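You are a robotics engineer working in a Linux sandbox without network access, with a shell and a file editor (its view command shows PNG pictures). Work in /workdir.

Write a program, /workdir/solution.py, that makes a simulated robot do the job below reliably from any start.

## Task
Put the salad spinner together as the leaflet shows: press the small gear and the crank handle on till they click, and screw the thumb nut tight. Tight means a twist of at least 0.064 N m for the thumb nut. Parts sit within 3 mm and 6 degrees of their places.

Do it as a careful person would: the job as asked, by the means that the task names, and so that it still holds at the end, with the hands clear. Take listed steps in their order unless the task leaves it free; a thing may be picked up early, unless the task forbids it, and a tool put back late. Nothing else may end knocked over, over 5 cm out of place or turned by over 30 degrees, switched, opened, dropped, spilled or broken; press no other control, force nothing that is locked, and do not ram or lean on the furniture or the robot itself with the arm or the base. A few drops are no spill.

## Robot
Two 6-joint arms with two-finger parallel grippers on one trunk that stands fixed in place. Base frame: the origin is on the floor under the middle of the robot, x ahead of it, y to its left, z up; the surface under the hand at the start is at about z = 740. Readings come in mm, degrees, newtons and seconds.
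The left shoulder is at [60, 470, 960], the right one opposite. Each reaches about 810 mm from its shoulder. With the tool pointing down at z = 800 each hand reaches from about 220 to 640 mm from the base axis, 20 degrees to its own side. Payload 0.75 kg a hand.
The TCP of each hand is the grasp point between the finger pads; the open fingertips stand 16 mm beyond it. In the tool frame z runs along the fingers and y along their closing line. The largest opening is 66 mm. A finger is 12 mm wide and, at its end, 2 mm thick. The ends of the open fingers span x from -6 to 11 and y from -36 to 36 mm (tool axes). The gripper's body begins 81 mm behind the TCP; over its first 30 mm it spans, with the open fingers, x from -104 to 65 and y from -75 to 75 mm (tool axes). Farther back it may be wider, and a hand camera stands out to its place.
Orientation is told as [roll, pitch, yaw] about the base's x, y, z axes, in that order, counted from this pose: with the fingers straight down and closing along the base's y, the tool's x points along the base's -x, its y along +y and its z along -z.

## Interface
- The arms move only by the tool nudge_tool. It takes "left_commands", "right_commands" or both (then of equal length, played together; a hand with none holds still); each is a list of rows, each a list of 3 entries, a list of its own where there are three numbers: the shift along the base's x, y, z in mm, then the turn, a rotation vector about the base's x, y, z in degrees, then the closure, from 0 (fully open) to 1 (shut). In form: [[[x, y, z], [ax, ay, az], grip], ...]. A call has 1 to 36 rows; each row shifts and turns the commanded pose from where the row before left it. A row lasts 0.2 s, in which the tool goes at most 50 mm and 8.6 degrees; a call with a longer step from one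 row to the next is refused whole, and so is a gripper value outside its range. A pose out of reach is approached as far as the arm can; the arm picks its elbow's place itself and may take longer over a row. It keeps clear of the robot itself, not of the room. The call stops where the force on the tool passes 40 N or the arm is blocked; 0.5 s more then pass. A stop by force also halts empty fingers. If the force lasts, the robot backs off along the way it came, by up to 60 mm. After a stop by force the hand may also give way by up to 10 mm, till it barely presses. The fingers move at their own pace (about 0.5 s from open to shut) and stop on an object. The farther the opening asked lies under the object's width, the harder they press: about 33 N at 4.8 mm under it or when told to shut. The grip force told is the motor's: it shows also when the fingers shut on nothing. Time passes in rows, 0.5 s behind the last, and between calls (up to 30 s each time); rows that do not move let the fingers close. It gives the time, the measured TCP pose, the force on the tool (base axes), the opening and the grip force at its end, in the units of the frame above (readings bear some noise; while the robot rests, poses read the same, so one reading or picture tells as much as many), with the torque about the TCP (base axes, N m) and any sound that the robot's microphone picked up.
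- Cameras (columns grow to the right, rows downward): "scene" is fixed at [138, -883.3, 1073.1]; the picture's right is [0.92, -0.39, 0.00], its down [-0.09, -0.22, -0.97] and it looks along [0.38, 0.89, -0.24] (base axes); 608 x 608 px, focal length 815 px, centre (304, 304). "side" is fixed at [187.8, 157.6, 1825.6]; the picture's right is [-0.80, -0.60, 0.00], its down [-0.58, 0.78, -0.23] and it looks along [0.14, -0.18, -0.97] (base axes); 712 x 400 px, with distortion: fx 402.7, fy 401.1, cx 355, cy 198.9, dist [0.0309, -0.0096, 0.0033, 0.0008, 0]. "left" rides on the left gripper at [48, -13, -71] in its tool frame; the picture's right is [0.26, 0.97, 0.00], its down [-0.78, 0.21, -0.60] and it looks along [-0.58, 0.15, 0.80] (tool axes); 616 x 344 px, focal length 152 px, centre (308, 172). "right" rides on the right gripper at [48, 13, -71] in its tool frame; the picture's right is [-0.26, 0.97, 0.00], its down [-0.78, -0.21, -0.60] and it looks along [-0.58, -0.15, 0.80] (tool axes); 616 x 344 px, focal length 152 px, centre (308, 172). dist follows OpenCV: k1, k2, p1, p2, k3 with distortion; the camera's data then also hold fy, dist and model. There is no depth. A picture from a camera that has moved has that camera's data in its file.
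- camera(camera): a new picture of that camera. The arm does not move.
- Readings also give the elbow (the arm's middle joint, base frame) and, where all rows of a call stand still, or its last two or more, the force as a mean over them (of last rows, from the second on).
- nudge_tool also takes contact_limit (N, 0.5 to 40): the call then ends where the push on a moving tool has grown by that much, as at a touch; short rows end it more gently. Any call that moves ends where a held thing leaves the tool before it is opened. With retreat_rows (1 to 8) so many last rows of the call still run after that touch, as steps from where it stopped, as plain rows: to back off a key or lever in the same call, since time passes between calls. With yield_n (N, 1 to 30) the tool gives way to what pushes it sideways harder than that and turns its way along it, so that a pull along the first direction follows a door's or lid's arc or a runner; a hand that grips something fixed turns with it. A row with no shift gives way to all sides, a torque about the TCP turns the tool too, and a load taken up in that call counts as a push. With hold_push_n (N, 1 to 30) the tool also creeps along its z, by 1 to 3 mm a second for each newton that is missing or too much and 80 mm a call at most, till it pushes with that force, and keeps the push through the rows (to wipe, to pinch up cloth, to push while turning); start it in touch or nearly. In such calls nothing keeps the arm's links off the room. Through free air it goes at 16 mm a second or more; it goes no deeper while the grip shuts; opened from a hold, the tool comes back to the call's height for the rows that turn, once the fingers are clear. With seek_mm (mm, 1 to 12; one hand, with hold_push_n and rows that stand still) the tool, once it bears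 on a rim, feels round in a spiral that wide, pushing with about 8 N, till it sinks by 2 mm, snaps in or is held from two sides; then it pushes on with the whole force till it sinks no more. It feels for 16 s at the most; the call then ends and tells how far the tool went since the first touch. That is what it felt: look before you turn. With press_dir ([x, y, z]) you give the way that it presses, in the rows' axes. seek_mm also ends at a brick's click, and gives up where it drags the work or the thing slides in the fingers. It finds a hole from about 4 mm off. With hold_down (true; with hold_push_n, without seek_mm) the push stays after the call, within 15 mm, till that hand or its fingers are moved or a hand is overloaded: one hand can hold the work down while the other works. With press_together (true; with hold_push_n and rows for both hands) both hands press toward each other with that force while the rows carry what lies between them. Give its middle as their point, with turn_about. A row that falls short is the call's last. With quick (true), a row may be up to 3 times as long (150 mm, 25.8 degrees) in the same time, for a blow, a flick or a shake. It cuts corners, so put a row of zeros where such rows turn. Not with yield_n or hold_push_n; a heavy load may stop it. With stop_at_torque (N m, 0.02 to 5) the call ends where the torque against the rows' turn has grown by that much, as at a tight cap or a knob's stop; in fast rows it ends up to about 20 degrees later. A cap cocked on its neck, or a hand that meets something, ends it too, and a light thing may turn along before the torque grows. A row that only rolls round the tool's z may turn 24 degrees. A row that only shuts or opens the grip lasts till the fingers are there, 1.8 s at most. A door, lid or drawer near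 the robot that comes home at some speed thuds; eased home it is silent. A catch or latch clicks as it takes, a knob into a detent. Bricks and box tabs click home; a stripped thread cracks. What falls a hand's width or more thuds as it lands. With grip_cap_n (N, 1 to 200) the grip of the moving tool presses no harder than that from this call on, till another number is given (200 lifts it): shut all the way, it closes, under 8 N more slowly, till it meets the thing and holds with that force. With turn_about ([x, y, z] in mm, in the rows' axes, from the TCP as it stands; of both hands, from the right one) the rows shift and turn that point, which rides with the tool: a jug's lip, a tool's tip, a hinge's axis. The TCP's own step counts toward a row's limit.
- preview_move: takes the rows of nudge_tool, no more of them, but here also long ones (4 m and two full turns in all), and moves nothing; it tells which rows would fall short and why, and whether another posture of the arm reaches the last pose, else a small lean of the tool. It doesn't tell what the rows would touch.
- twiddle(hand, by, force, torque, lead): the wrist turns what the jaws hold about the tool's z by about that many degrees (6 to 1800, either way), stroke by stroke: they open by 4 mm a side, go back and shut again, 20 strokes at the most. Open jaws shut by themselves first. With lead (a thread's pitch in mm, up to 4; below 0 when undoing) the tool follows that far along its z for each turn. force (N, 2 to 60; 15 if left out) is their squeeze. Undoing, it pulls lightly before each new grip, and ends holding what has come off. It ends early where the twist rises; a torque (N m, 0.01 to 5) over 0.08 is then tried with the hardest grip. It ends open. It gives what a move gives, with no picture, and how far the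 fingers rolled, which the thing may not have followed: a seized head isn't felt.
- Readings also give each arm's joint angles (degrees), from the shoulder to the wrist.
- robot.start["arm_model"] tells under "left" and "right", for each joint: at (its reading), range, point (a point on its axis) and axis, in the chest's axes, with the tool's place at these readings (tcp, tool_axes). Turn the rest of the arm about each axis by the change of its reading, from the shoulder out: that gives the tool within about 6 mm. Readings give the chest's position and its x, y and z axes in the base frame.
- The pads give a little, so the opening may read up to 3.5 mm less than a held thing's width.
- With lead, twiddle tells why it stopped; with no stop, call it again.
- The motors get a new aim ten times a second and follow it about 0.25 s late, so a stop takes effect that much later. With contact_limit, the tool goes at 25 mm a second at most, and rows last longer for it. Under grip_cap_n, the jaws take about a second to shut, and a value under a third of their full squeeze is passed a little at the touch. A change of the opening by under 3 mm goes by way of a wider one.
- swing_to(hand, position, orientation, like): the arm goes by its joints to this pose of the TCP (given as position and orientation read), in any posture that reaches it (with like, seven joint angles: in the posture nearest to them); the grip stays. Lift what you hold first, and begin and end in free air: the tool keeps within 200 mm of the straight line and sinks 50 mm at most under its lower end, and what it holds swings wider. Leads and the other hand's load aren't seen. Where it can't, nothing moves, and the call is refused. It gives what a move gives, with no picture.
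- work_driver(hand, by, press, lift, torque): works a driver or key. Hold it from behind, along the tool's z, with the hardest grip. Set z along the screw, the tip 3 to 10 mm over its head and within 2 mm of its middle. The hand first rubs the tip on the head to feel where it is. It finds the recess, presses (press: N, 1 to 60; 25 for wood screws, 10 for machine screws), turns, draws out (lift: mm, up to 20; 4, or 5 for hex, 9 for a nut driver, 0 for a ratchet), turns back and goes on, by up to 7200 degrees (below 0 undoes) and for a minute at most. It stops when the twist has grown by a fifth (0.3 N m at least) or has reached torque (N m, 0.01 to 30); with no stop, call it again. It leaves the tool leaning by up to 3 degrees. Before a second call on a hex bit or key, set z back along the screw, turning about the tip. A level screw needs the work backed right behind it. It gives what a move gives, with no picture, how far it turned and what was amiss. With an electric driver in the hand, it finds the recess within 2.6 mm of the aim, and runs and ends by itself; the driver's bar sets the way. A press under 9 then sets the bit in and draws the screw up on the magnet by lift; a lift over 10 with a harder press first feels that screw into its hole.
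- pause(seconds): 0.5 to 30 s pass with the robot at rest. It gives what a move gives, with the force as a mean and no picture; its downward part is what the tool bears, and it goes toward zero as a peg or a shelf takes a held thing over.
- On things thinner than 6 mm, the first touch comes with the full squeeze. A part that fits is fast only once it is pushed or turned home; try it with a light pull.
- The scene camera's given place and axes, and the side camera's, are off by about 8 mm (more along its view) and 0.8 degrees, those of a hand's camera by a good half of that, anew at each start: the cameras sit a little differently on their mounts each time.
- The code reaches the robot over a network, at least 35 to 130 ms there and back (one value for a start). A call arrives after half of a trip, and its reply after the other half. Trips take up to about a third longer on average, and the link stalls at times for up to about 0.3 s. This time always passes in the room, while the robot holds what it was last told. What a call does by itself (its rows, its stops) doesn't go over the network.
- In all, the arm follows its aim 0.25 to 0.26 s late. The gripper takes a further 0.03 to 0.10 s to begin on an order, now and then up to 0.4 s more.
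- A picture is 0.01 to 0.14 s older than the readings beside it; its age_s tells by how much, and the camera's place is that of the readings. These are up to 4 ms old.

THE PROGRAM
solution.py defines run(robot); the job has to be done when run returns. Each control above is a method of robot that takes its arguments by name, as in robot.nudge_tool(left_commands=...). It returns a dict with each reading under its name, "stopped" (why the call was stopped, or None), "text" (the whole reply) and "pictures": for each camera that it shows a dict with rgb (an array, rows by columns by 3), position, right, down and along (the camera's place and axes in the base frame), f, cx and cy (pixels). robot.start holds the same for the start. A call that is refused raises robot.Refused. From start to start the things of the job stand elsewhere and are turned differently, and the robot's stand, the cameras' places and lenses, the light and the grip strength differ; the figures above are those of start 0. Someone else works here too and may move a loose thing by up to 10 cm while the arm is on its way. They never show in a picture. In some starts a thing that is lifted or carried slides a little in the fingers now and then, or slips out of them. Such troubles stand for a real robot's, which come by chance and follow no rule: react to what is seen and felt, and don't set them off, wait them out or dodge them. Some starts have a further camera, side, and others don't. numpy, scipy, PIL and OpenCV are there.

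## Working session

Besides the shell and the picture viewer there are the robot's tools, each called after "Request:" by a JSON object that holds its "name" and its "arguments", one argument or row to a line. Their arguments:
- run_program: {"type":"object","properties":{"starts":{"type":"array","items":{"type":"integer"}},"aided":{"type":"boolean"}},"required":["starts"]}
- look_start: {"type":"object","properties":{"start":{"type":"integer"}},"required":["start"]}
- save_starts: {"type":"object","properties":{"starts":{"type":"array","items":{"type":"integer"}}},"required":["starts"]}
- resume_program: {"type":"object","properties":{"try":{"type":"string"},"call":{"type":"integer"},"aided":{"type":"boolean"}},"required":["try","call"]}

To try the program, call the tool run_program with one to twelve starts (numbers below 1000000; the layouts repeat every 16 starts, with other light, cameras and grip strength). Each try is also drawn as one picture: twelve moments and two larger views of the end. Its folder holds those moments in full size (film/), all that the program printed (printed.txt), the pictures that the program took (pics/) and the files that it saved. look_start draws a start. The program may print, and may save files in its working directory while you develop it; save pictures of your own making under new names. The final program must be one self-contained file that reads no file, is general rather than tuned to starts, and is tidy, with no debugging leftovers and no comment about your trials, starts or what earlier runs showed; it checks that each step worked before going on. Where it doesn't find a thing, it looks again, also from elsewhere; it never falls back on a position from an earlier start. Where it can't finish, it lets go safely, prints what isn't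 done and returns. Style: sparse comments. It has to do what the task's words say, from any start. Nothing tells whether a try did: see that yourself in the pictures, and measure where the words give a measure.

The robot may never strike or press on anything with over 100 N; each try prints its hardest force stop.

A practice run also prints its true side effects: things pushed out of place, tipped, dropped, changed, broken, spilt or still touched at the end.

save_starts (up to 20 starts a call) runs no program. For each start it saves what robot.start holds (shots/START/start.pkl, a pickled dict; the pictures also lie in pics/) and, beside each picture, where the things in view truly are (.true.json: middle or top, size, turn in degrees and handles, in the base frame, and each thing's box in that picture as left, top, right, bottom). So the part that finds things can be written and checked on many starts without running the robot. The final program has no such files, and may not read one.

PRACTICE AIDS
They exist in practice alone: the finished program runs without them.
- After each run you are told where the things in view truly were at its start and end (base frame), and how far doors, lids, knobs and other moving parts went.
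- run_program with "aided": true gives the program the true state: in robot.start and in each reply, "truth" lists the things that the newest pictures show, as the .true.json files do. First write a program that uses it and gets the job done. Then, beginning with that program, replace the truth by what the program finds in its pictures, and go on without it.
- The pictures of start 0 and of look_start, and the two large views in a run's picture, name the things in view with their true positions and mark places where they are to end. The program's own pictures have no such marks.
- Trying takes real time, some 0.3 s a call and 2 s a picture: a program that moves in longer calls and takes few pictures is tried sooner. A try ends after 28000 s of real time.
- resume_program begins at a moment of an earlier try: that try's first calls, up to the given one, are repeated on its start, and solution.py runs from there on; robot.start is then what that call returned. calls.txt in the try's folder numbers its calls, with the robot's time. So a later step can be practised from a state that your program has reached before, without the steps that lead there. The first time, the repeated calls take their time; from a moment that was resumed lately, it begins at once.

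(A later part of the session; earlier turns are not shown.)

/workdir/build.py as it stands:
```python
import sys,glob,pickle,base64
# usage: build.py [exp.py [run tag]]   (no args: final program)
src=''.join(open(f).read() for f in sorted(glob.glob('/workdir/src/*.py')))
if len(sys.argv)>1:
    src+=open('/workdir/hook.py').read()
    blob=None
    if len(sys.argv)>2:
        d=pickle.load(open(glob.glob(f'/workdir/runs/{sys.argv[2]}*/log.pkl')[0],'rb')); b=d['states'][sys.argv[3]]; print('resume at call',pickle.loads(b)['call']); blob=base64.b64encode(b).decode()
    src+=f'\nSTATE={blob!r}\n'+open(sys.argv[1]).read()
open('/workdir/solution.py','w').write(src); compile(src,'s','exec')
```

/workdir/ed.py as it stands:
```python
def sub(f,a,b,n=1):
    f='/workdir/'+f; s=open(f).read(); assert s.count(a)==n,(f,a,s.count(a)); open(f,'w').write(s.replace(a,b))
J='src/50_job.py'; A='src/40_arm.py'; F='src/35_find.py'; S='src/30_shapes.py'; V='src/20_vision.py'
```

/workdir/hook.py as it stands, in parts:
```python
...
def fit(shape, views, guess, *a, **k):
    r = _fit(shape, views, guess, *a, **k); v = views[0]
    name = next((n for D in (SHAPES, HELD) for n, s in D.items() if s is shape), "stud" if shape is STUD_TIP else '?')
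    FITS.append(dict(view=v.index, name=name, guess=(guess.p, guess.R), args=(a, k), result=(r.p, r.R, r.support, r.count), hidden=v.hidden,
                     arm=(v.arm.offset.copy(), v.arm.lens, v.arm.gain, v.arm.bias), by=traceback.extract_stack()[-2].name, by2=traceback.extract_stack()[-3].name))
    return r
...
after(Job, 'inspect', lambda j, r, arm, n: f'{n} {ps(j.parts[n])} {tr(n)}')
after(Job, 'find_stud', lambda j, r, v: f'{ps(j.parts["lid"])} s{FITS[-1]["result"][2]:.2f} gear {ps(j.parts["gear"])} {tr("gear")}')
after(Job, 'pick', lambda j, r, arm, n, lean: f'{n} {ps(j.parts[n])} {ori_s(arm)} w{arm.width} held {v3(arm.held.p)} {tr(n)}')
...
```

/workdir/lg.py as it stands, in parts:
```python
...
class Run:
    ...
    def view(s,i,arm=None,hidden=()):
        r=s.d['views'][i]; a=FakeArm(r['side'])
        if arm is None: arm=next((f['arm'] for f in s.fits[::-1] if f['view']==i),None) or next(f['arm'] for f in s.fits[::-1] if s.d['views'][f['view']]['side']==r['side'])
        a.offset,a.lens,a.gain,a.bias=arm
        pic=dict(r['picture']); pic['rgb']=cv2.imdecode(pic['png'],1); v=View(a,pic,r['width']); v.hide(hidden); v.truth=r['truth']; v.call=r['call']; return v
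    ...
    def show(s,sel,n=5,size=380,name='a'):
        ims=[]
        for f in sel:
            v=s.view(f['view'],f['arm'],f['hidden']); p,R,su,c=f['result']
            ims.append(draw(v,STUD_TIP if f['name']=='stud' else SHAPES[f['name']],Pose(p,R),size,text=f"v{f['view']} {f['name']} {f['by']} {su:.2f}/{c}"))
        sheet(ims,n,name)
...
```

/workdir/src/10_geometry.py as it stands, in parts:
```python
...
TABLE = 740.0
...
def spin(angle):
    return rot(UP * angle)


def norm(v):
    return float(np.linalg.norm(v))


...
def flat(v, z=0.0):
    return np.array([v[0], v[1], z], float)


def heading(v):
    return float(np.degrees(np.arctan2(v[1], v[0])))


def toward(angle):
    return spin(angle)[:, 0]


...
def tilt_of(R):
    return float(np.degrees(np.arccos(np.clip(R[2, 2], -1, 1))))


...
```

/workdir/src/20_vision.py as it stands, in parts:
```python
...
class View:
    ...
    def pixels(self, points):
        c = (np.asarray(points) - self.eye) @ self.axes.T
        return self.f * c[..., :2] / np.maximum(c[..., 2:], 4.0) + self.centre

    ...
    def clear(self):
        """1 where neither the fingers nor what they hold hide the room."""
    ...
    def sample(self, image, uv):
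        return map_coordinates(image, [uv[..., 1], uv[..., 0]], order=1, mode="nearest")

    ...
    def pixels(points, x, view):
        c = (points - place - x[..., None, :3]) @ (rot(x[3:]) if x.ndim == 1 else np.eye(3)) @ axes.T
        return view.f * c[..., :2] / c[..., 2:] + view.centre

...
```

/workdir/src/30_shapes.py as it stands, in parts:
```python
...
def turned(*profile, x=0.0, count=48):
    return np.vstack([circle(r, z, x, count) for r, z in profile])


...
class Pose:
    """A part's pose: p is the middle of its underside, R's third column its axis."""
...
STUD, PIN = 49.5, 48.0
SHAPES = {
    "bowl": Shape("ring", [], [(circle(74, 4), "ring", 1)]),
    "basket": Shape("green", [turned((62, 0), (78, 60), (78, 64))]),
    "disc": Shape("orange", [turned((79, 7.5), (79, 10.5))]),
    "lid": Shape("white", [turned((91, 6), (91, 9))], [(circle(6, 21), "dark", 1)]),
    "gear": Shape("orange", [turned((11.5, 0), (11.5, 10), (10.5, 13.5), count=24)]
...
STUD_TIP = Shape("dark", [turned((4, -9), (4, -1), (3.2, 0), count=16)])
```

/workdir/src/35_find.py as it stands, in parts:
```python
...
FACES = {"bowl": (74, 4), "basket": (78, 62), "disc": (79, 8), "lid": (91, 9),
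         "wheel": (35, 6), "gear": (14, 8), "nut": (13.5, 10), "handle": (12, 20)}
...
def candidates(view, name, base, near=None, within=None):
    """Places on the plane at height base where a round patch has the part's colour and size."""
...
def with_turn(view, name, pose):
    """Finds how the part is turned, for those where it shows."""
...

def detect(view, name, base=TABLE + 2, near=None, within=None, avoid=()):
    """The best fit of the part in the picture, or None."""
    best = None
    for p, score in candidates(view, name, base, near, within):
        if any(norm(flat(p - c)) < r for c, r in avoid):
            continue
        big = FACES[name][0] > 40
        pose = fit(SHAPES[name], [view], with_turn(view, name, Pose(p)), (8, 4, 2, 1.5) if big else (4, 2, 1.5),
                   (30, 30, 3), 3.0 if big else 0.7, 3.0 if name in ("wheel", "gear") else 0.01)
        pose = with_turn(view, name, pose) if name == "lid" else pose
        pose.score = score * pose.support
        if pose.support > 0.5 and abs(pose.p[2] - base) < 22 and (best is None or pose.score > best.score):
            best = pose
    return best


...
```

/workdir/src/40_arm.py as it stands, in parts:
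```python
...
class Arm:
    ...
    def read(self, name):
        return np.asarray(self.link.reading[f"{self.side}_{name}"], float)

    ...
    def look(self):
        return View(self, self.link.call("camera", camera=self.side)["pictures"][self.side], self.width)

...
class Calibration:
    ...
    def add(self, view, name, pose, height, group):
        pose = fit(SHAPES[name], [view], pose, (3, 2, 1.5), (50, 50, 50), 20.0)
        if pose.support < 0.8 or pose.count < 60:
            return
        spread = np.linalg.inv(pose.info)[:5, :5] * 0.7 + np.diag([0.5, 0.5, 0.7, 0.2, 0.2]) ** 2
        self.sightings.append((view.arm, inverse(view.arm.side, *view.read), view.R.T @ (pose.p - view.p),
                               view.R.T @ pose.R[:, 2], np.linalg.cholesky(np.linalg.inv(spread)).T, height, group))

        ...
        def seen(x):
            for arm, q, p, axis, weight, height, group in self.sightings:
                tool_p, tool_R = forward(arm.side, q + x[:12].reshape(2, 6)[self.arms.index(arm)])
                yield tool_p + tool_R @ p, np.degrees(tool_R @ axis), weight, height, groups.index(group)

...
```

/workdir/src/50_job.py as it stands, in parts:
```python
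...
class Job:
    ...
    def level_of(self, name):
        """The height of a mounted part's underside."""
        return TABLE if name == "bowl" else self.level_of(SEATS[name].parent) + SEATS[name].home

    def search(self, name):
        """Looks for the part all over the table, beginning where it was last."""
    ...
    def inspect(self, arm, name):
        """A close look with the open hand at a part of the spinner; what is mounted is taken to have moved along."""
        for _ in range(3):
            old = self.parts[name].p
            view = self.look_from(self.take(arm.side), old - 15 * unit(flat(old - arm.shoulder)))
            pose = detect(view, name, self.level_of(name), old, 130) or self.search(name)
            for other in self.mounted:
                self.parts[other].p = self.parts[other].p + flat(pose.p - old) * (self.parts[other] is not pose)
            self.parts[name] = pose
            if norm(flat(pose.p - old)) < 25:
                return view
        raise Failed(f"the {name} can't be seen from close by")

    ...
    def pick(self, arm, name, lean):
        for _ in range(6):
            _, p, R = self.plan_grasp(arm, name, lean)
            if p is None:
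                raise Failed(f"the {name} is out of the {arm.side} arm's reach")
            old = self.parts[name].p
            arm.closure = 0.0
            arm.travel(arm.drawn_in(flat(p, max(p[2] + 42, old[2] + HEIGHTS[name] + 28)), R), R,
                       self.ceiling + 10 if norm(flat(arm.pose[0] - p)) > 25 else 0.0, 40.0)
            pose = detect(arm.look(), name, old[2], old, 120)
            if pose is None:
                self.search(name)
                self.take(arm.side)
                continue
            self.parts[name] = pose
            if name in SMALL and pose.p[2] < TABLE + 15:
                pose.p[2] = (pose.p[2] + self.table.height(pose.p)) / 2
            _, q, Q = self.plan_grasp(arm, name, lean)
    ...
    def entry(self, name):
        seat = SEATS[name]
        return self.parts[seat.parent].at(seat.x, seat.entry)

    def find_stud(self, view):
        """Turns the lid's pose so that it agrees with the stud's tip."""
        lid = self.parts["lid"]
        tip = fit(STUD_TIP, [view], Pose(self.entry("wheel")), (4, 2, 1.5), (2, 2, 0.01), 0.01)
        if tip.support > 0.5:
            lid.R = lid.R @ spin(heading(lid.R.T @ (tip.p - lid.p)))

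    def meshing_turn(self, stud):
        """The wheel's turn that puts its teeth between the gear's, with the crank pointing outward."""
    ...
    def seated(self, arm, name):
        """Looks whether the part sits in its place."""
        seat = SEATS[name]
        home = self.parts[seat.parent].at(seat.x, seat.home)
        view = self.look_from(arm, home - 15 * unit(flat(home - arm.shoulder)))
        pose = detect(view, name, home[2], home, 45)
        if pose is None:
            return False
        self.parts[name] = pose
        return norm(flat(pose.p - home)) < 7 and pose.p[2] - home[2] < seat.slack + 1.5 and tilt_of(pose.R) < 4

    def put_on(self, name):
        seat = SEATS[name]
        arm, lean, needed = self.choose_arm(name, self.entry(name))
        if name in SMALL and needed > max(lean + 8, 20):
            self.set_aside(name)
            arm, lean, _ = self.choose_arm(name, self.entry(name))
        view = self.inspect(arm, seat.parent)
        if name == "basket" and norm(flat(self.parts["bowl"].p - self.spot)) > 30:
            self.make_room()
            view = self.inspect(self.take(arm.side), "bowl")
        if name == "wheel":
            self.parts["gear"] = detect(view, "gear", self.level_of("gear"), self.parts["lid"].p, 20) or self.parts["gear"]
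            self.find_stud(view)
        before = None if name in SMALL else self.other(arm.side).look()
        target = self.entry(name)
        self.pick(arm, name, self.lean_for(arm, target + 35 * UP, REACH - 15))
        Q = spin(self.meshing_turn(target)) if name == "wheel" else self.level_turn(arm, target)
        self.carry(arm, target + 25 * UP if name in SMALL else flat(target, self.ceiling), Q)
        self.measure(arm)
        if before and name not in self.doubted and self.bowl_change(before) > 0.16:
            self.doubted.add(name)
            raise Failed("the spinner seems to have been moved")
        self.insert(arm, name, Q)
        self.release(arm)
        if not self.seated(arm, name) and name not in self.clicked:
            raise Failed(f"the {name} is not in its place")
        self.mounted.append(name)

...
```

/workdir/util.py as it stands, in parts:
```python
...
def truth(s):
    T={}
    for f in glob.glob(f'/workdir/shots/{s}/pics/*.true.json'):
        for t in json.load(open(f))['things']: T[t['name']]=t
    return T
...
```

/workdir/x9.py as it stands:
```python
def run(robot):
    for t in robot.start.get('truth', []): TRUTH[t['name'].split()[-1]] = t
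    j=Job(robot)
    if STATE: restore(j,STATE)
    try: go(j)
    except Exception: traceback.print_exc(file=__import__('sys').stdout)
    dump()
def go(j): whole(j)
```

View /workdir/v/a.png

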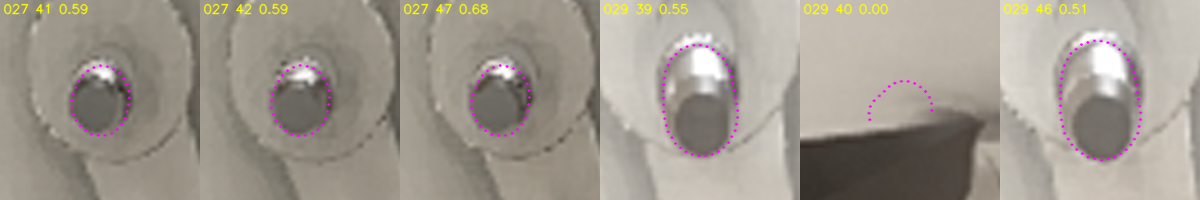

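```bash
cd /workdir && cat > e2.py <<'E'
from ed import *
sub(F,'''def detect(view, name, base=TABLE + 2, near=None, within=None, avoid=()):
    """The best fit of the part in the picture, or None."""
    best = None
    for p, score in candidates(view, name, base, near, within):
        if any(norm(flat(p - c)) < r for c, r in avoid):
            continue
        big = FACES[name][0] > 40
        pose = fit(SHAPES[name], [view], with_turn(view, name, Pose(p)), (8, 4, 2, 1.5) if big else (4, 2, 1.5),
                   (30, 30, 3), 3.0 if big else 0.7, 3.0 if name in ("wheel", "gear") else 0.01)
        pose = with_turn(view, name, pose) if name == "lid" else pose
        pose.score = score * pose.support
        if pose.support > 0.5 and abs(pose.p[2] - base) < 22 and (best is None or pose.score > best.score):
            best = pose
    return best
''','''def turn_to_stud(view, lid, known):
    """Turns the lid's pose to where the stud's tip shows; if it is hidden, to the known turn."""
    rough = with_turn(view, "lid", lid).R
    turns = [rough] if known is None else [lid.R @ spin(heading(lid.R.T @ known[:, 0])), rough]
    tip = max((fit(STUD_TIP, [view], Pose(lid.p + R @ spin(a) @ [STUD, 0, 54]), (4, 2, 1.5), (2, 2, 0.01), 0.01)
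               for R in turns for a in range(-6, 7, 3)), key=lambda pose: pose.support * min(pose.count, 12))
    lid.R = lid.R @ spin(heading(lid.R.T @ (tip.p - lid.p))) if tip.support > 0.35 and tip.count > 8 else turns[0]


def detect(view, name, base=TABLE + 2, near=None, within=None, avoid=(), known=None):
    """The best fit of the part in the picture, or None. known is how the part was turned when last seen."""
    best, big = None, FACES[name][0] > 40
    for p, score in candidates(view, name, base, near, within):
        if any(norm(flat(p - c)) < r for c, r in avoid):
            continue
        guesses = [Pose(p) if big else with_turn(view, name, Pose(p))]
        if name == "wheel" and known is not None:
            guesses.append(Pose(p, spin(heading(known[:, 0]))))
        for guess in guesses:
            pose = fit(SHAPES[name], [view], guess, (8, 4, 2, 1.5) if big else (4, 2, 1.5),
                       (30, 30, 3), 3.0 if big else 0.7, 3.0 if name in ("wheel", "gear") else 0.01)
            pose.score = score * pose.support
            if pose.support > 0.5 and abs(pose.p[2] - base) < 22 and (best is None or pose.score > best.score):
                best = pose
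    if best and name == "lid":
        turn_to_stud(view, best, known)
    return best
''')
sub(J,'''    def find_stud(self, view):
        """Turns the lid's pose so that it agrees with the stud's tip."""
        lid = self.parts["lid"]
        tip = fit(STUD_TIP, [view], Pose(self.entry("wheel")), (4, 2, 1.5), (2, 2, 0.01), 0.01)
        if tip.support > 0.5:
            lid.R = lid.R @ spin(heading(lid.R.T @ (tip.p - lid.p)))

''','')
sub(J,'''            self.find_stud(view)
''','')
sub(J,'pose = detect(view, name, self.level_of(name), old, 130) or self.search(name)','pose = detect(view, name, self.level_of(name), old, 130, known=self.parts[name].R) or self.search(name)')
sub(J,'pose = detect(arm.look(), name, old[2], old, 120)','pose = detect(arm.look(), name, old[2], old, 120, known=self.parts[name].R)')
sub(J,'pose = detect(view, name, home[2], home, 45)','pose = detect(view, name, home[2], home, 45, known=self.parts[name].R)')
s=open('hook.py').read(); s='\n'.join(l for l in s.split('\n') if 'find_stud' not in l); open('hook.py','w').write(s)
E
python3 e2.py && cat > t28.py <<'E'
from lg import *
for tag in ('027','028','029'):
    r=Run(tag); seen=set()
    for f in r.fits:
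        if f['name'] in('lid','wheel') and f['by']=='detect' and (f['view'],f['name']) not in seen and (f['result'][2]>.5 or f['by2'] in('inspect','search')):
            seen.add((f['view'],f['name']))
            v=r.view(f['view'],f['arm']); T=v.truth.get(f['name']); 
            if not T: continue
            g=f['guess'][0]; t=time.time()
            out=[detect(v,f['name'],g[2],g,60,known=k) for k in (None,spin(T['yaw']+4))]
            print(tag,f['view'],v.arm.side[0],f['name'],f['by2'],'true',T['yaw'],[(round(heading(o.R[:,0]),1),round(o.support,2)) if o else None for o in out],round(time.time()-t,1))
E
python3 t28.py
```

```text
027 0 l lid survey true -91.0 [(-104.1, 0.89), (-87.0, 0.89)] 0.4
027 2 l lid survey true -91.0 [(114.0, 0.95), (-87.0, 0.95)] 0.4
027 3 r lid survey true -91.0 [(-94.0, 0.97), (-87.0, 0.97)] 0.5
027 4 r lid survey true -91.0 [(-90.0, 1.0), (-87.0, 1.0)] 0.4
027 5 r lid survey true -91.0 [(-88.0, 1.0), (-87.0, 1.0)] 0.4
027 3 r wheel find_in_survey true 93.0 [(88.8, 0.65), (93.5, 0.84)] 0.3
027 5 r wheel find_in_survey true 93.0 [(95.2, 0.69), (93.9, 0.81)] 0.2
027 8 r lid survey true -91.0 [(-93.8, 1.0), (-93.8, 1.0)] 0.4
027 9 r lid survey true -91.0 [(-89.2, 0.99), (-89.2, 0.99)] 0.4
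027 35 r lid pick true -91.0 [(-89.8, 0.92), (-89.8, 0.92)] 0.4
027 41 r lid seated true -118.0 [(-118.2, 0.93), (-118.2, 0.93)] 0.6
027 42 r lid inspect true -118.0 [(-117.8, 0.93), (-117.8, 0.93)] 0.5
027 47 r lid inspect true -118.0 [(-117.7, 0.86), (-117.7, 0.86)] 0.4
027 48 r wheel pick true 93.0 [(93.1, 0.72), (93.1, 0.72)] 0.3
027 52 r wheel seated true -121.0 [(-120.9, 0.76), (-120.9, 0.78)] 0.3
027 53 r wheel inspect true -121.0 [(-120.9, 0.78), (-120.9, 0.78)] 0.3
027 61 r wheel inspect true -121.0 [(-120.2, 0.67), (-120.2, 0.67)] 0.3
027 62 r wheel inspect true -121.0 [(-120.4, 0.68), (-120.4, 0.68)] 0.3
027 63 r wheel inspect true -147.0 [(-146.3, 0.7), (-146.3, 0.7)] 0.3
027 64 r wheel inspect true -147.0 [(-146.3, 0.68), (-146.3, 0.68)] 0.3
029 0 l lid survey true -92.0 [(0.0, 1.0), (-88.0, 1.0)] 0.2
029 1 l lid survey true -92.0 [(102.0, 0.98), (-88.0, 0.98)] 0.5
029 2 l lid survey true -92.0 [None, None] 0.1
029 3 r lid survey true -92.0 [(-90.0, 1.0), (-88.0, 1.0)] 0.3
029 4 r lid survey true -92.0 [(-82.0, 1.0), (-88.0, 1.0)] 0.4
029 5 r lid survey true -92.0 [(-96.0, 1.0), (-88.0, 1.0)] 0.3
029 2 l wheel find_in_survey true 84.0 [(72.8, 0.72), (85.0, 0.74)] 0.3
029 3 r wheel find_in_survey true 84.0 [(91.1, 0.61), (83.7, 0.72)] 0.3
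029 5 r wheel find_in_survey true 84.0 [(83.0, 0.67), (83.0, 0.67)] 0.3
029 8 r lid survey true -92.0 [(-93.1, 1.0), (-93.1, 1.0)] 0.6
029 9 r lid survey true -92.0 [(-90.9, 0.85), (-90.9, 0.85)] 0.4
029 0 l wheel find_in_survey true 84.0 [(74.1, 0.65), (74.1, 0.65)] 0.3
029 34 r lid pick true -92.0 [(-91.7, 0.82), (-91.7, 0.82)] 0.5
029 39 r lid seated true -123.0 [(-123.0, 0.88), (-123.0, 0.88)] 0.4
029 40 l lid inspect true -123.0 [(-150.0, 0.94), (-119.0, 0.94)] 0.4
029 46 r lid inspect true -123.0 [(-123.2, 0.77), (-122.4, 0.77)] 0.6
029 47 r wheel pick true 84.0 [(83.0, 0.78), (83.0, 0.78)] 0.4
029 53 r wheel seated true -122.0 [(-122.0, 0.81), (-122.0, 0.81)] 0.3
029 54 r wheel inspect true -122.0 [(-122.1, 0.79), (-122.1, 0.8)] 0.3
029 60 l wheel inspect true -123.0 [None, None] 0.3
029 61 l wheel search true -123.0 [(-123.3, 0.6), (-123.3, 0.6)] 0.4
029 62 l wheel search true -123.0 [(-123.5, 0.72), (-123.5, 0.72)] 0.4
029 63 l wheel inspect true -144.0 [None, (-144.0, 0.66)] 0.3
029 64 r wheel inspect true -144.0 [(-143.9, 0.72), (-143.9, 0.72)] 0.3
```

```bash
cd /workdir && cat > e3.py <<'E'
from ed import *
sub(F,'''    lid.R = lid.R @ spin(heading(lid.R.T @ (tip.p - lid.p))) if tip.support > 0.35 and tip.count > 8 else turns[0]
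''','''    if tip.support > 0.35 and tip.count > 8:
        lid.R = lid.R @ spin(heading(lid.R.T @ (tip.p - lid.p)))
    else:
        stud = lid.p + turned((8, 30), (8, 54), x=STUD, count=8) @ turns[0].T
        lid.R = rough if view.sample(view.clear(), view.pixels(stud)).min() > 0.5 else turns[0]
''')
sub(F,'''        for guess in guesses:
            pose = fit(SHAPES[name], [view], guess, (8, 4, 2, 1.5) if big else (4, 2, 1.5),
                       (30, 30, 3), 3.0 if big else 0.7, 3.0 if name in ("wheel", "gear") else 0.01)
            pose.score = score * pose.support
            if pose.support > 0.5 and abs(pose.p[2] - base) < 22 and (best is None or pose.score > best.score):
                best = pose
''','''        for shift in [np.zeros(3)] + [3 * toward(a) for a in range(0, 360, 90) if near is not None and score > 0.5]:
            pose = max((fit(SHAPES[name], [view], Pose(g.p + shift, g.R), (8, 4, 2, 1.5) if big else (4, 2, 1.5), (30, 30, 3),
                            3.0 if big else 0.7, 3.0 if name in ("wheel", "gear") else 0.01) for g in guesses),
                       key=lambda pose: pose.support)
            pose.score = score * pose.support
            if pose.support > 0.5 and abs(pose.p[2] - base) < 22 and (best is None or pose.score > best.score):
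                best = pose
            if pose.support > 0.65:
                break
''')
E
python3 e3.py && python3 t28.py | tail -14; cat > t29.py <<'E'
from lg import *
r=Run('028')
sel=[f for f in r.fits if f['name']=='basket' and f['by']=='detect' and f['view']>23]
for f in sel:
    v=r.view(f['view'],f['arm']); g=f['guess'][0]; o=detect(v,'basket',749,g,130); print(f['view'],g,f['result'][0],f['result'][2:],'->',o.p,o.support,tilt_of(o.R), candidates(v,'basket',749,g,130))
r.show(sel,4)
E
python3 t29.py
```

```text
029 9 r lid survey true -92.0 [(-90.9, 0.85), (-90.9, 0.85)] 0.6
029 0 l wheel find_in_survey true 84.0 [(74.1, 0.65), (74.1, 0.65)] 0.4
029 34 r lid pick true -92.0 [(-91.7, 0.82), (-91.7, 0.82)] 0.6
029 39 r lid seated true -123.0 [(-123.0, 0.88), (-123.0, 0.88)] 0.5
029 40 l lid inspect true -123.0 [(-150.0, 0.94), (-119.0, 0.94)] 0.4
029 46 r lid inspect true -123.0 [(-123.2, 0.77), (-122.4, 0.77)] 0.5
029 47 r wheel pick true 84.0 [(83.0, 0.78), (83.0, 0.78)] 0.3
029 53 r wheel seated true -122.0 [(-122.0, 0.81), (-122.0, 0.81)] 0.4
029 54 r wheel inspect true -122.0 [(-122.1, 0.79), (-122.1, 0.8)] 0.3
029 60 l wheel inspect true -123.0 [None, (-123.2, 0.57)] 1.0
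029 61 l wheel search true -123.0 [(-123.3, 0.6), (-123.2, 0.63)] 1.2
029 62 l wheel search true -123.0 [(-123.5, 0.72), (-123.5, 0.72)] 0.3
029 63 l wheel inspect true -144.0 [None, (-144.0, 0.66)] 0.4
029 64 r wheel inspect true -144.0 [(-143.9, 0.72), (-143.9, 0.72)] 0.3
24 [375.25  90.   749.98] [372.99  90.34 749.16] (0.9348837209302325, 201) -> [373.02  90.32 749.13] 0.9395348837209302 0.2407000128671733 [(array([375.25,  90.  , 749.  ]), 0.8305967450141907)]
25 [372.99  90.34 749.  ] [373.01  90.17 749.08] (0.9295774647887324, 198) -> [373.01  90.17 749.08] 0.9295774647887324 0.29147661124749485 [(array([372.99,  90.34, 749.  ]), 0.8307405710220337)]
31 [377.01  90.17 749.  ] [375.81  89.33 747.06] (0.7116279069767442, 153) -> [375.81  89.33 747.06] 0.7116279069767442 2.9051265190589066 [(array([377.01,  90.17, 749.  ]), 0.8316729664802551)]
37 [375.81  89.33 749.  ] [375.38  90.14 747.46] (0.6284403669724771, 137) -> [375.43  89.23 746.93] 0.7064220183486238 2.9674300313101685 [(array([375.81,  89.33, 749.  ]), 0.8288050889968872)]
```

View /workdir/v/a.png

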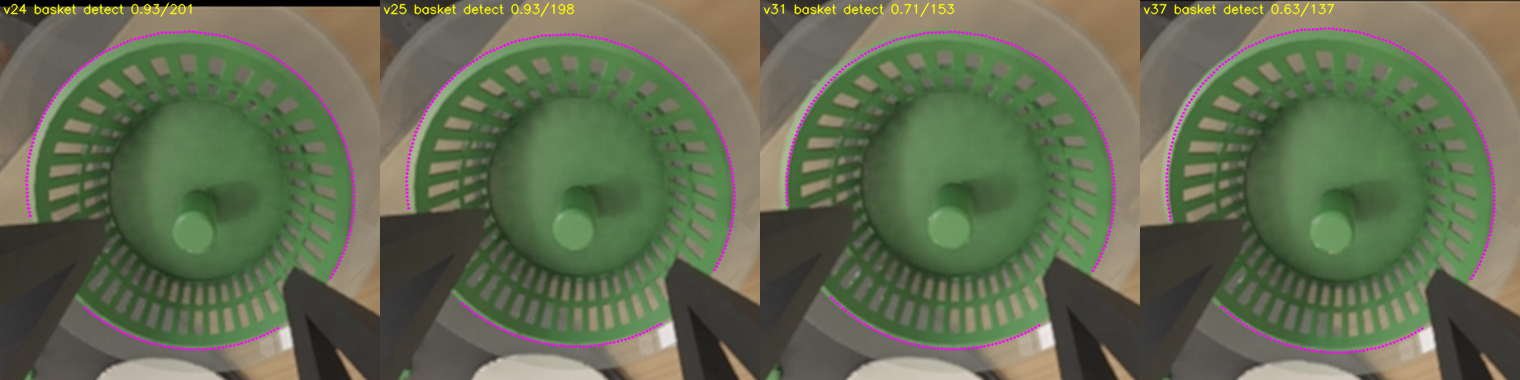

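```bash
cd /workdir && python3 - <<'E'
from ed import *
sub(F,'if pose.support > 0.65:','if pose.support > (0.88 if big else 0.7):')
E
python3 t29.py; python3 build.py x9.py
```

```text
24 [375.25  90.   749.98] [372.99  90.34 749.16] (0.9348837209302325, 201) -> [373.02  90.32 749.13] 0.9395348837209302 0.2407000128671733 [(array([375.25,  90.  , 749.  ]), 0.8305967450141907)]
25 [372.99  90.34 749.  ] [373.01  90.17 749.08] (0.9295774647887324, 198) -> [373.01  90.17 749.08] 0.9295774647887324 0.29147661124749485 [(array([372.99,  90.34, 749.  ]), 0.8307405710220337)]
31 [377.01  90.17 749.  ] [375.81  89.33 747.06] (0.7116279069767442, 153) -> [373.34  90.   749.37] 0.9299065420560748 0.3643443963521611 [(array([377.01,  90.17, 749.  ]), 0.8316729664802551)]
37 [375.81  89.33 749.  ] [375.38  90.14 747.46] (0.6284403669724771, 137) -> [373.11  90.12 749.28] 0.9444444444444444 0.24290333326767174 [(array([375.81,  89.33, 749.  ]), 0.8288050889968872)]
```

Request:
{"name": "run_program", "arguments": {
  "starts": [27,28],
  "aided": true
}}

```text
start 27: the program ran to its end; ended at 480 s after 378 calls; force stops 0; side effects: none; picture: runs/030_start27/film.png
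truly, at the start (base frame, mm): spinner bowl middle [343.0, -57.0, 783.0], turned -102.0 degrees; spinner basket middle [352.0, 271.0, 776.0], turned -88.0 degrees; drive disc middle [509.0, 172.0, 766.0], turned -88.0 degrees; spinner lid middle [501.0, -305.0, 771.0], turned -93.0 degrees; crank wheel middle [324.0, -265.0, 762.0], turned -66.0 degrees; small gear middle [552.0, 4.0, 747.0], turned 43.0 degrees; thumb nut middle [491.0, -523.0, 747.0], turned 169.0 degrees; crank handle middle [523.0, -93.0, 755.0], turned -150.0 degrees; black parts tray middle [436.0, -347.0, 746.0], turned -93.0 degrees; grey parts tray middle [429.0, 224.0, 746.0], turned -88.0 degrees; green napkin middle [447.0, -686.0, 758.0]
truly, at the end (base frame, mm): spinner bowl middle [352.0, -19.0, 783.0], turned -100.0 degrees; spinner basket middle [352.0, -19.0, 781.0], turned -111.0 degrees; drive disc middle [353.0, -19.0, 829.0], turned -111.0 degrees; spinner lid middle [354.0, -19.0, 847.0], turned -135.0 degrees; crank wheel middle [310.0, -61.0, 859.0], turned -141.0 degrees; small gear middle [353.0, -19.0, 848.0], turned 50.0 degrees; thumb nut middle [317.0, -55.0, 870.0], turned -59.0 degrees; crank handle middle [281.0, -85.0, 878.0], turned -129.0 degrees; black parts tray middle [436.0, -347.0, 746.0], turned -93.0 degrees; grey parts tray middle [428.0, 222.0, 746.0], turned -88.0 degrees; green napkin middle [447.0, -686.0, 758.0]
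147) T(318,-68 z841 y-128 t0)
 303 roll: 297 tcp 325.4,-60.6,884.0 q6 150 T-0.01 w26.1 T(324,-59 z870 y16 t0) T(353,-18 z819 y-124 t0)
 308 roll: 300 tcp 325.2,-61.7,882.5 q6 149 T0.01 w26.2 T(324,-61 z869 y77 t0) T(353,-19 z820 y-124 t0)
 313 roll: 300 tcp 324.9,-61.9,882.8 q6 149 T-0.03 w26.2 T(324,-61 z868 y139 t0) T(353,-20 z819 y-125 t0)
 318 roll: 299 tcp 324.2,-61.3,883.2 q6 149 T0.04 w26.1 T(323,-61 z867 y-160 t1) T(353,-20 z819 y-126 t0)
 323 roll: 300 tcp 324.3,-62.6,882.5 q6 149 T0.05 w26.2 T(324,-62 z866 y-100 t0) T(353,-21 z819 y-125 t0)
 328 roll: 300 tcp 324.4,-61.9,882.8 q6 150 T0.0 w26.0 T(323,-62 z865 y-38 t0) T(353,-20 z819 y-126 t0)
 333 roll: 300 tcp 323.9,-62.4,882.9 q6 149 T-0.03 w26.3 T(323,-62 z864 y23 t0) T(353,-21 z819 y-126 t0)
   [338] stopped in row 5 (right hand): the torque grew by the amount asked; the commanded pose is now the measured one
 338 roll: 300 tcp 325.5,-63.6,882.3 q6 -80 T-0.09 w26.1 T(322,-60 z864 y-48 t0) T(351,-18 z819 y-124 t0)
 339 roll: 3 tcp 324.3,-63.1,882.2 q6 -78 T0.03 w26.1 T(321,-59 z864 y-50 t0) T(351,-19 z819 y-126 t0)
 340 roll: 3 tcp 323.9,-62.6,882.3 q6 -75 T0.03 w26.1 T(320,-59 z864 y-53 t0) T(353,-20 z819 y-129 t0)
 341 roll: 3 tcp 322.9,-62.0,882.2 q6 -72 T0.08 w26.0 T(320,-58 z864 y-56 t0) T(354,-20 z820 y-132 t0)
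 342 roll: 3 tcp 321.2,-60.9,882.2 q6 -69 T0.14 w26.0 T(318,-57 z864 y-58 t0) T(353,-21 z819 y-134 t0)
 343 roll: 3 tcp 320.3,-60.2,882.1 q6 -67 T0.14 w26.1 T(317,-56 z864 y-59 t0) T(353,-21 z820 y-136 t0)
 348 inspect: wheel (318.2,-57.8,839.6 y-141 t0.0 s0.71/158) T(310,-62 z841 y-141 t0)
== 8 at call 348 clock 449.0 pics 59 cpu 37 wall 905
 350 inspect: wheel (318.3,-57.7,840.2 y-141 t0.1 s0.74/165) T(310,-62 z841 y-141 t0)
 359 pick: handle (523.6,-97.5,740.2 y-0 t0.1 s0.96/50) r lean4 q6 3 str585 w22.5 held 4.7,-0.0,28.0 T(523,-91 z770 y-150 t0)
 362 measure: gap 48.9 off -0.4,-2.8 held 6.2,0.3,26.4 s0.85 w22.5 (280.2,-91.0,912.0 y22 t0.4) T(280,-89 z909 y-128 t0) F0 on (318.2,-58.3,840.5 y-142 t0.1 s0.89/58)
 366 measure: gap 23.5 off 0.2,1.0 held 6.3,0.4,26.0 s0.95 w22.5 (280.3,-87.4,886.3 y21 t0.3) T(281,-85 z883 y-129 t0) F3 on (317.8,-58.2,840.6 y-141 t0.5 s0.68/52)
 367 dip: (279.3,-90.3,872.7 y21 t2.0) T(280,-87 z870 y-129 t2) F1
   [369] heard: snap
 371 push: 0.0 (279.9,-88.1,864.0 y22 t0.1) T(280,-85 z861 y-128 t1) F1
 376 seated: True (280.6,-87.6,865.0 y-0 t0.1 s0.90/43) rel 0.4,0.8,2.9 T(281,-85 z863 y-129 t0)
== 9 at call 376 clock 476.7 pics 64 cpu 38 wall 971

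start 28: the program ran to its end; ended at 495 s after 419 calls; force stops 0; side effects: none; picture: runs/030_start28/film.png
truly, at the start (base frame, mm): spinner bowl middle [576.0, -24.0, 783.0], turned 75.0 degrees; spinner basket middle [411.0, 311.0, 776.0], turned -84.0 degrees; drive disc middle [575.0, 223.0, 766.0], turned -84.0 degrees; spinner lid middle [572.0, -279.0, 772.0], turned 64.0 degrees; crank wheel middle [395.0, -375.0, 762.0], turned -90.0 degrees; small gear middle [349.0, 4.0, 747.0], turned -31.0 degrees; thumb nut middle [298.0, -390.0, 747.0], turned 70.0 degrees; crank handle middle [297.0, -229.0, 755.0], turned -166.0 degrees; grey parts tray middle [491.0, 269.0, 746.0], turned -84.0 degrees; black parts tray middle [490.0, -305.0, 746.0], turned -90.0 degrees
truly, at the end (base frame, mm): spinner bowl middle [368.0, 2.0, 783.0], turned 77.0 degrees; spinner basket middle [368.0, 2.0, 781.0], turned -115.0 degrees; drive disc middle [368.0, 0.0, 829.0], turned -115.0 degrees; spinner lid middle [369.0, 1.0, 847.0], turned -124.0 degrees; crank wheel middle [402.0, -368.0, 763.0], turned -90.0 degrees; small gear middle [380.0, 25.0, 842.0], turned -30.0 degrees; thumb nut middle [298.0, -390.0, 747.0], turned 70.0 degrees; crank handle middle [297.0, -229.0, 755.0], turned -166.0 degrees; black parts tray middle [495.0, -296.0, 746.0], turned -90.0 degrees; grey parts tray middle [491.0, 269.0, 746.0], turned -84.0 degrees; green napkin middle [497.0, -636.0, 758.0]
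: BLOCKED 1.4,-0.4,4.6
Trouble: the lid could not be gripped.
 243 inspect: disc (371.0,1.1,802.2 y0 t0.3 s0.98/195) T(369,0 z807 y-115 t0)
 251 lower: BLOCKED 3.1,-0.3,4.7
 263 pick: lid (579.8,-273.1,743.4 y65 t1.1 s0.91/190) r lean4 q6 135 str563 w29.5 held 2.1,-0.0,30.7 T(575,-274 z751 y65 t1)
 266 measure: gap 58.3 off -1.8,-4.1 held 3.4,-1.9,31.0 s0.72 w29.5 (369.1,-2.7,873.3 y-124 t4.5) T(369,-2 z868 y-123 t5) F-2
 267 bowl_change: 0.000
 271 measure: gap 37.5 off 1.0,-1.6 held 3.6,-2.4,31.1 s0.81 w29.5 (371.9,-0.2,852.5 y-124 t0.4) T(370,-1 z855 y-124 t1) F2
 273 dip: (370.1,0.6,844.6 y-124 t0.8) T(368,-1 z847 y-124 t1) F-0
 280 push: 0.0 (370.4,1.9,815.5 y-124 t0.2) T(368,1 z820 y-124 t0) F2
 281 measure: gap 0.3 off -0.4,0.4 held 3.6,-2.5,31.0 s0.86 w29.5 (370.5,1.8,815.5 y-124 t0.5) T(368,1 z820 y-124 t0) F2
 284 push: 4 (370.5,1.9,815.4 y-124 t0.3) T(368,1 z820 y-124 t0) F2
 289 seated: True (369.6,1.6,815.6 y-124 t0.3 s0.94/245) rel -1.4,0.4,0.4 T(368,1 z820 y-124 t0)
== 4 at call 289 clock 335.8 pics 57 cpu 31 wall 606
 291 inspect: lid (369.8,1.4,815.5 y-125 t0.3 s0.92/236) T(368,1 z820 y-124 t0)
 303 pick: gear (403.3,-199.9,743.0 y10 t0.1 s0.91/68) r lean3 q6 -3 str428 w31.7 held 4.6,0.0,19.6 T(400,-203 z764 y-50 t1)
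 307 measure: gap 37.9 off -2.0,-2.7 held 7.3,-0.2,15.1 s0.37 w31.7 (367.7,-1.1,874.5 y26 t0.1) T(369,-1 z872 y-32 t0) F2 on (370.0,1.6,815.5 y-125 t0.5 s1.00/162)
 311 measure: gap 16.1 off 0.8,-0.5 held 7.1,-0.7,16.1 s0.38 w31.7 (370.7,1.1,853.0 y27 t3.0) T(372,2 z852 y-29 t0) F2 on (370.1,1.7,815.6 y-125 t0.4 s1.00/129)
 313 dip: (369.9,2.6,852.2 y27 t2.7) T(371,3 z851 y-29 t0) F10
 318 push: 0.0 (370.8,5.3,842.3 y29 t1.0) T(372,7 z839 y-31 t34) F5
 319 measure: gap 5.6 off 0.5,3.0 held 7.1,-0.7,16.1 s0.23 w31.6 (370.8,5.3,842.3 y29 t1.0) T(372,7 z839 y-31 t34) F5 on (370.4,2.3,816.0 y-125 t0.3 s1.00/110)
 327 push: 16 (371.2,6.7,830.3 y29 t0.3) T(373,10 z837 y-31 t39) F2
 328 measure: gap -6.5 off 0.3,4.5 held 7.1,-0.7,16.1 s0.27 w28.4 (371.2,6.7,830.3 y29 t0.3) T(373,10 z837 y-31 t39) F2 on (371.0,2.2,816.1 y-125 t0.3 s1.00/98)
 333 seated: False (371.2,6.7,830.3 y29 t0.3) rel 0.3,4.5,-6.8 T(380,25 z827 y-30 t27)
Trouble: the gear is not in its place.
 335 inspect: lid (370.6,1.6,815.7 y-124 t0.3 s0.93/238) T(369,1 z820 y-124 t0)
Trouble: the gear is nowhere to be seen.
 377 inspect: lid (370.7,1.8,815.6 y-124 t0.3 s0.91/235) T(369,1 z820 y-124 t0)
Trouble: the gear is nowhere to be seen.
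NOT DONE press the small gear on
```

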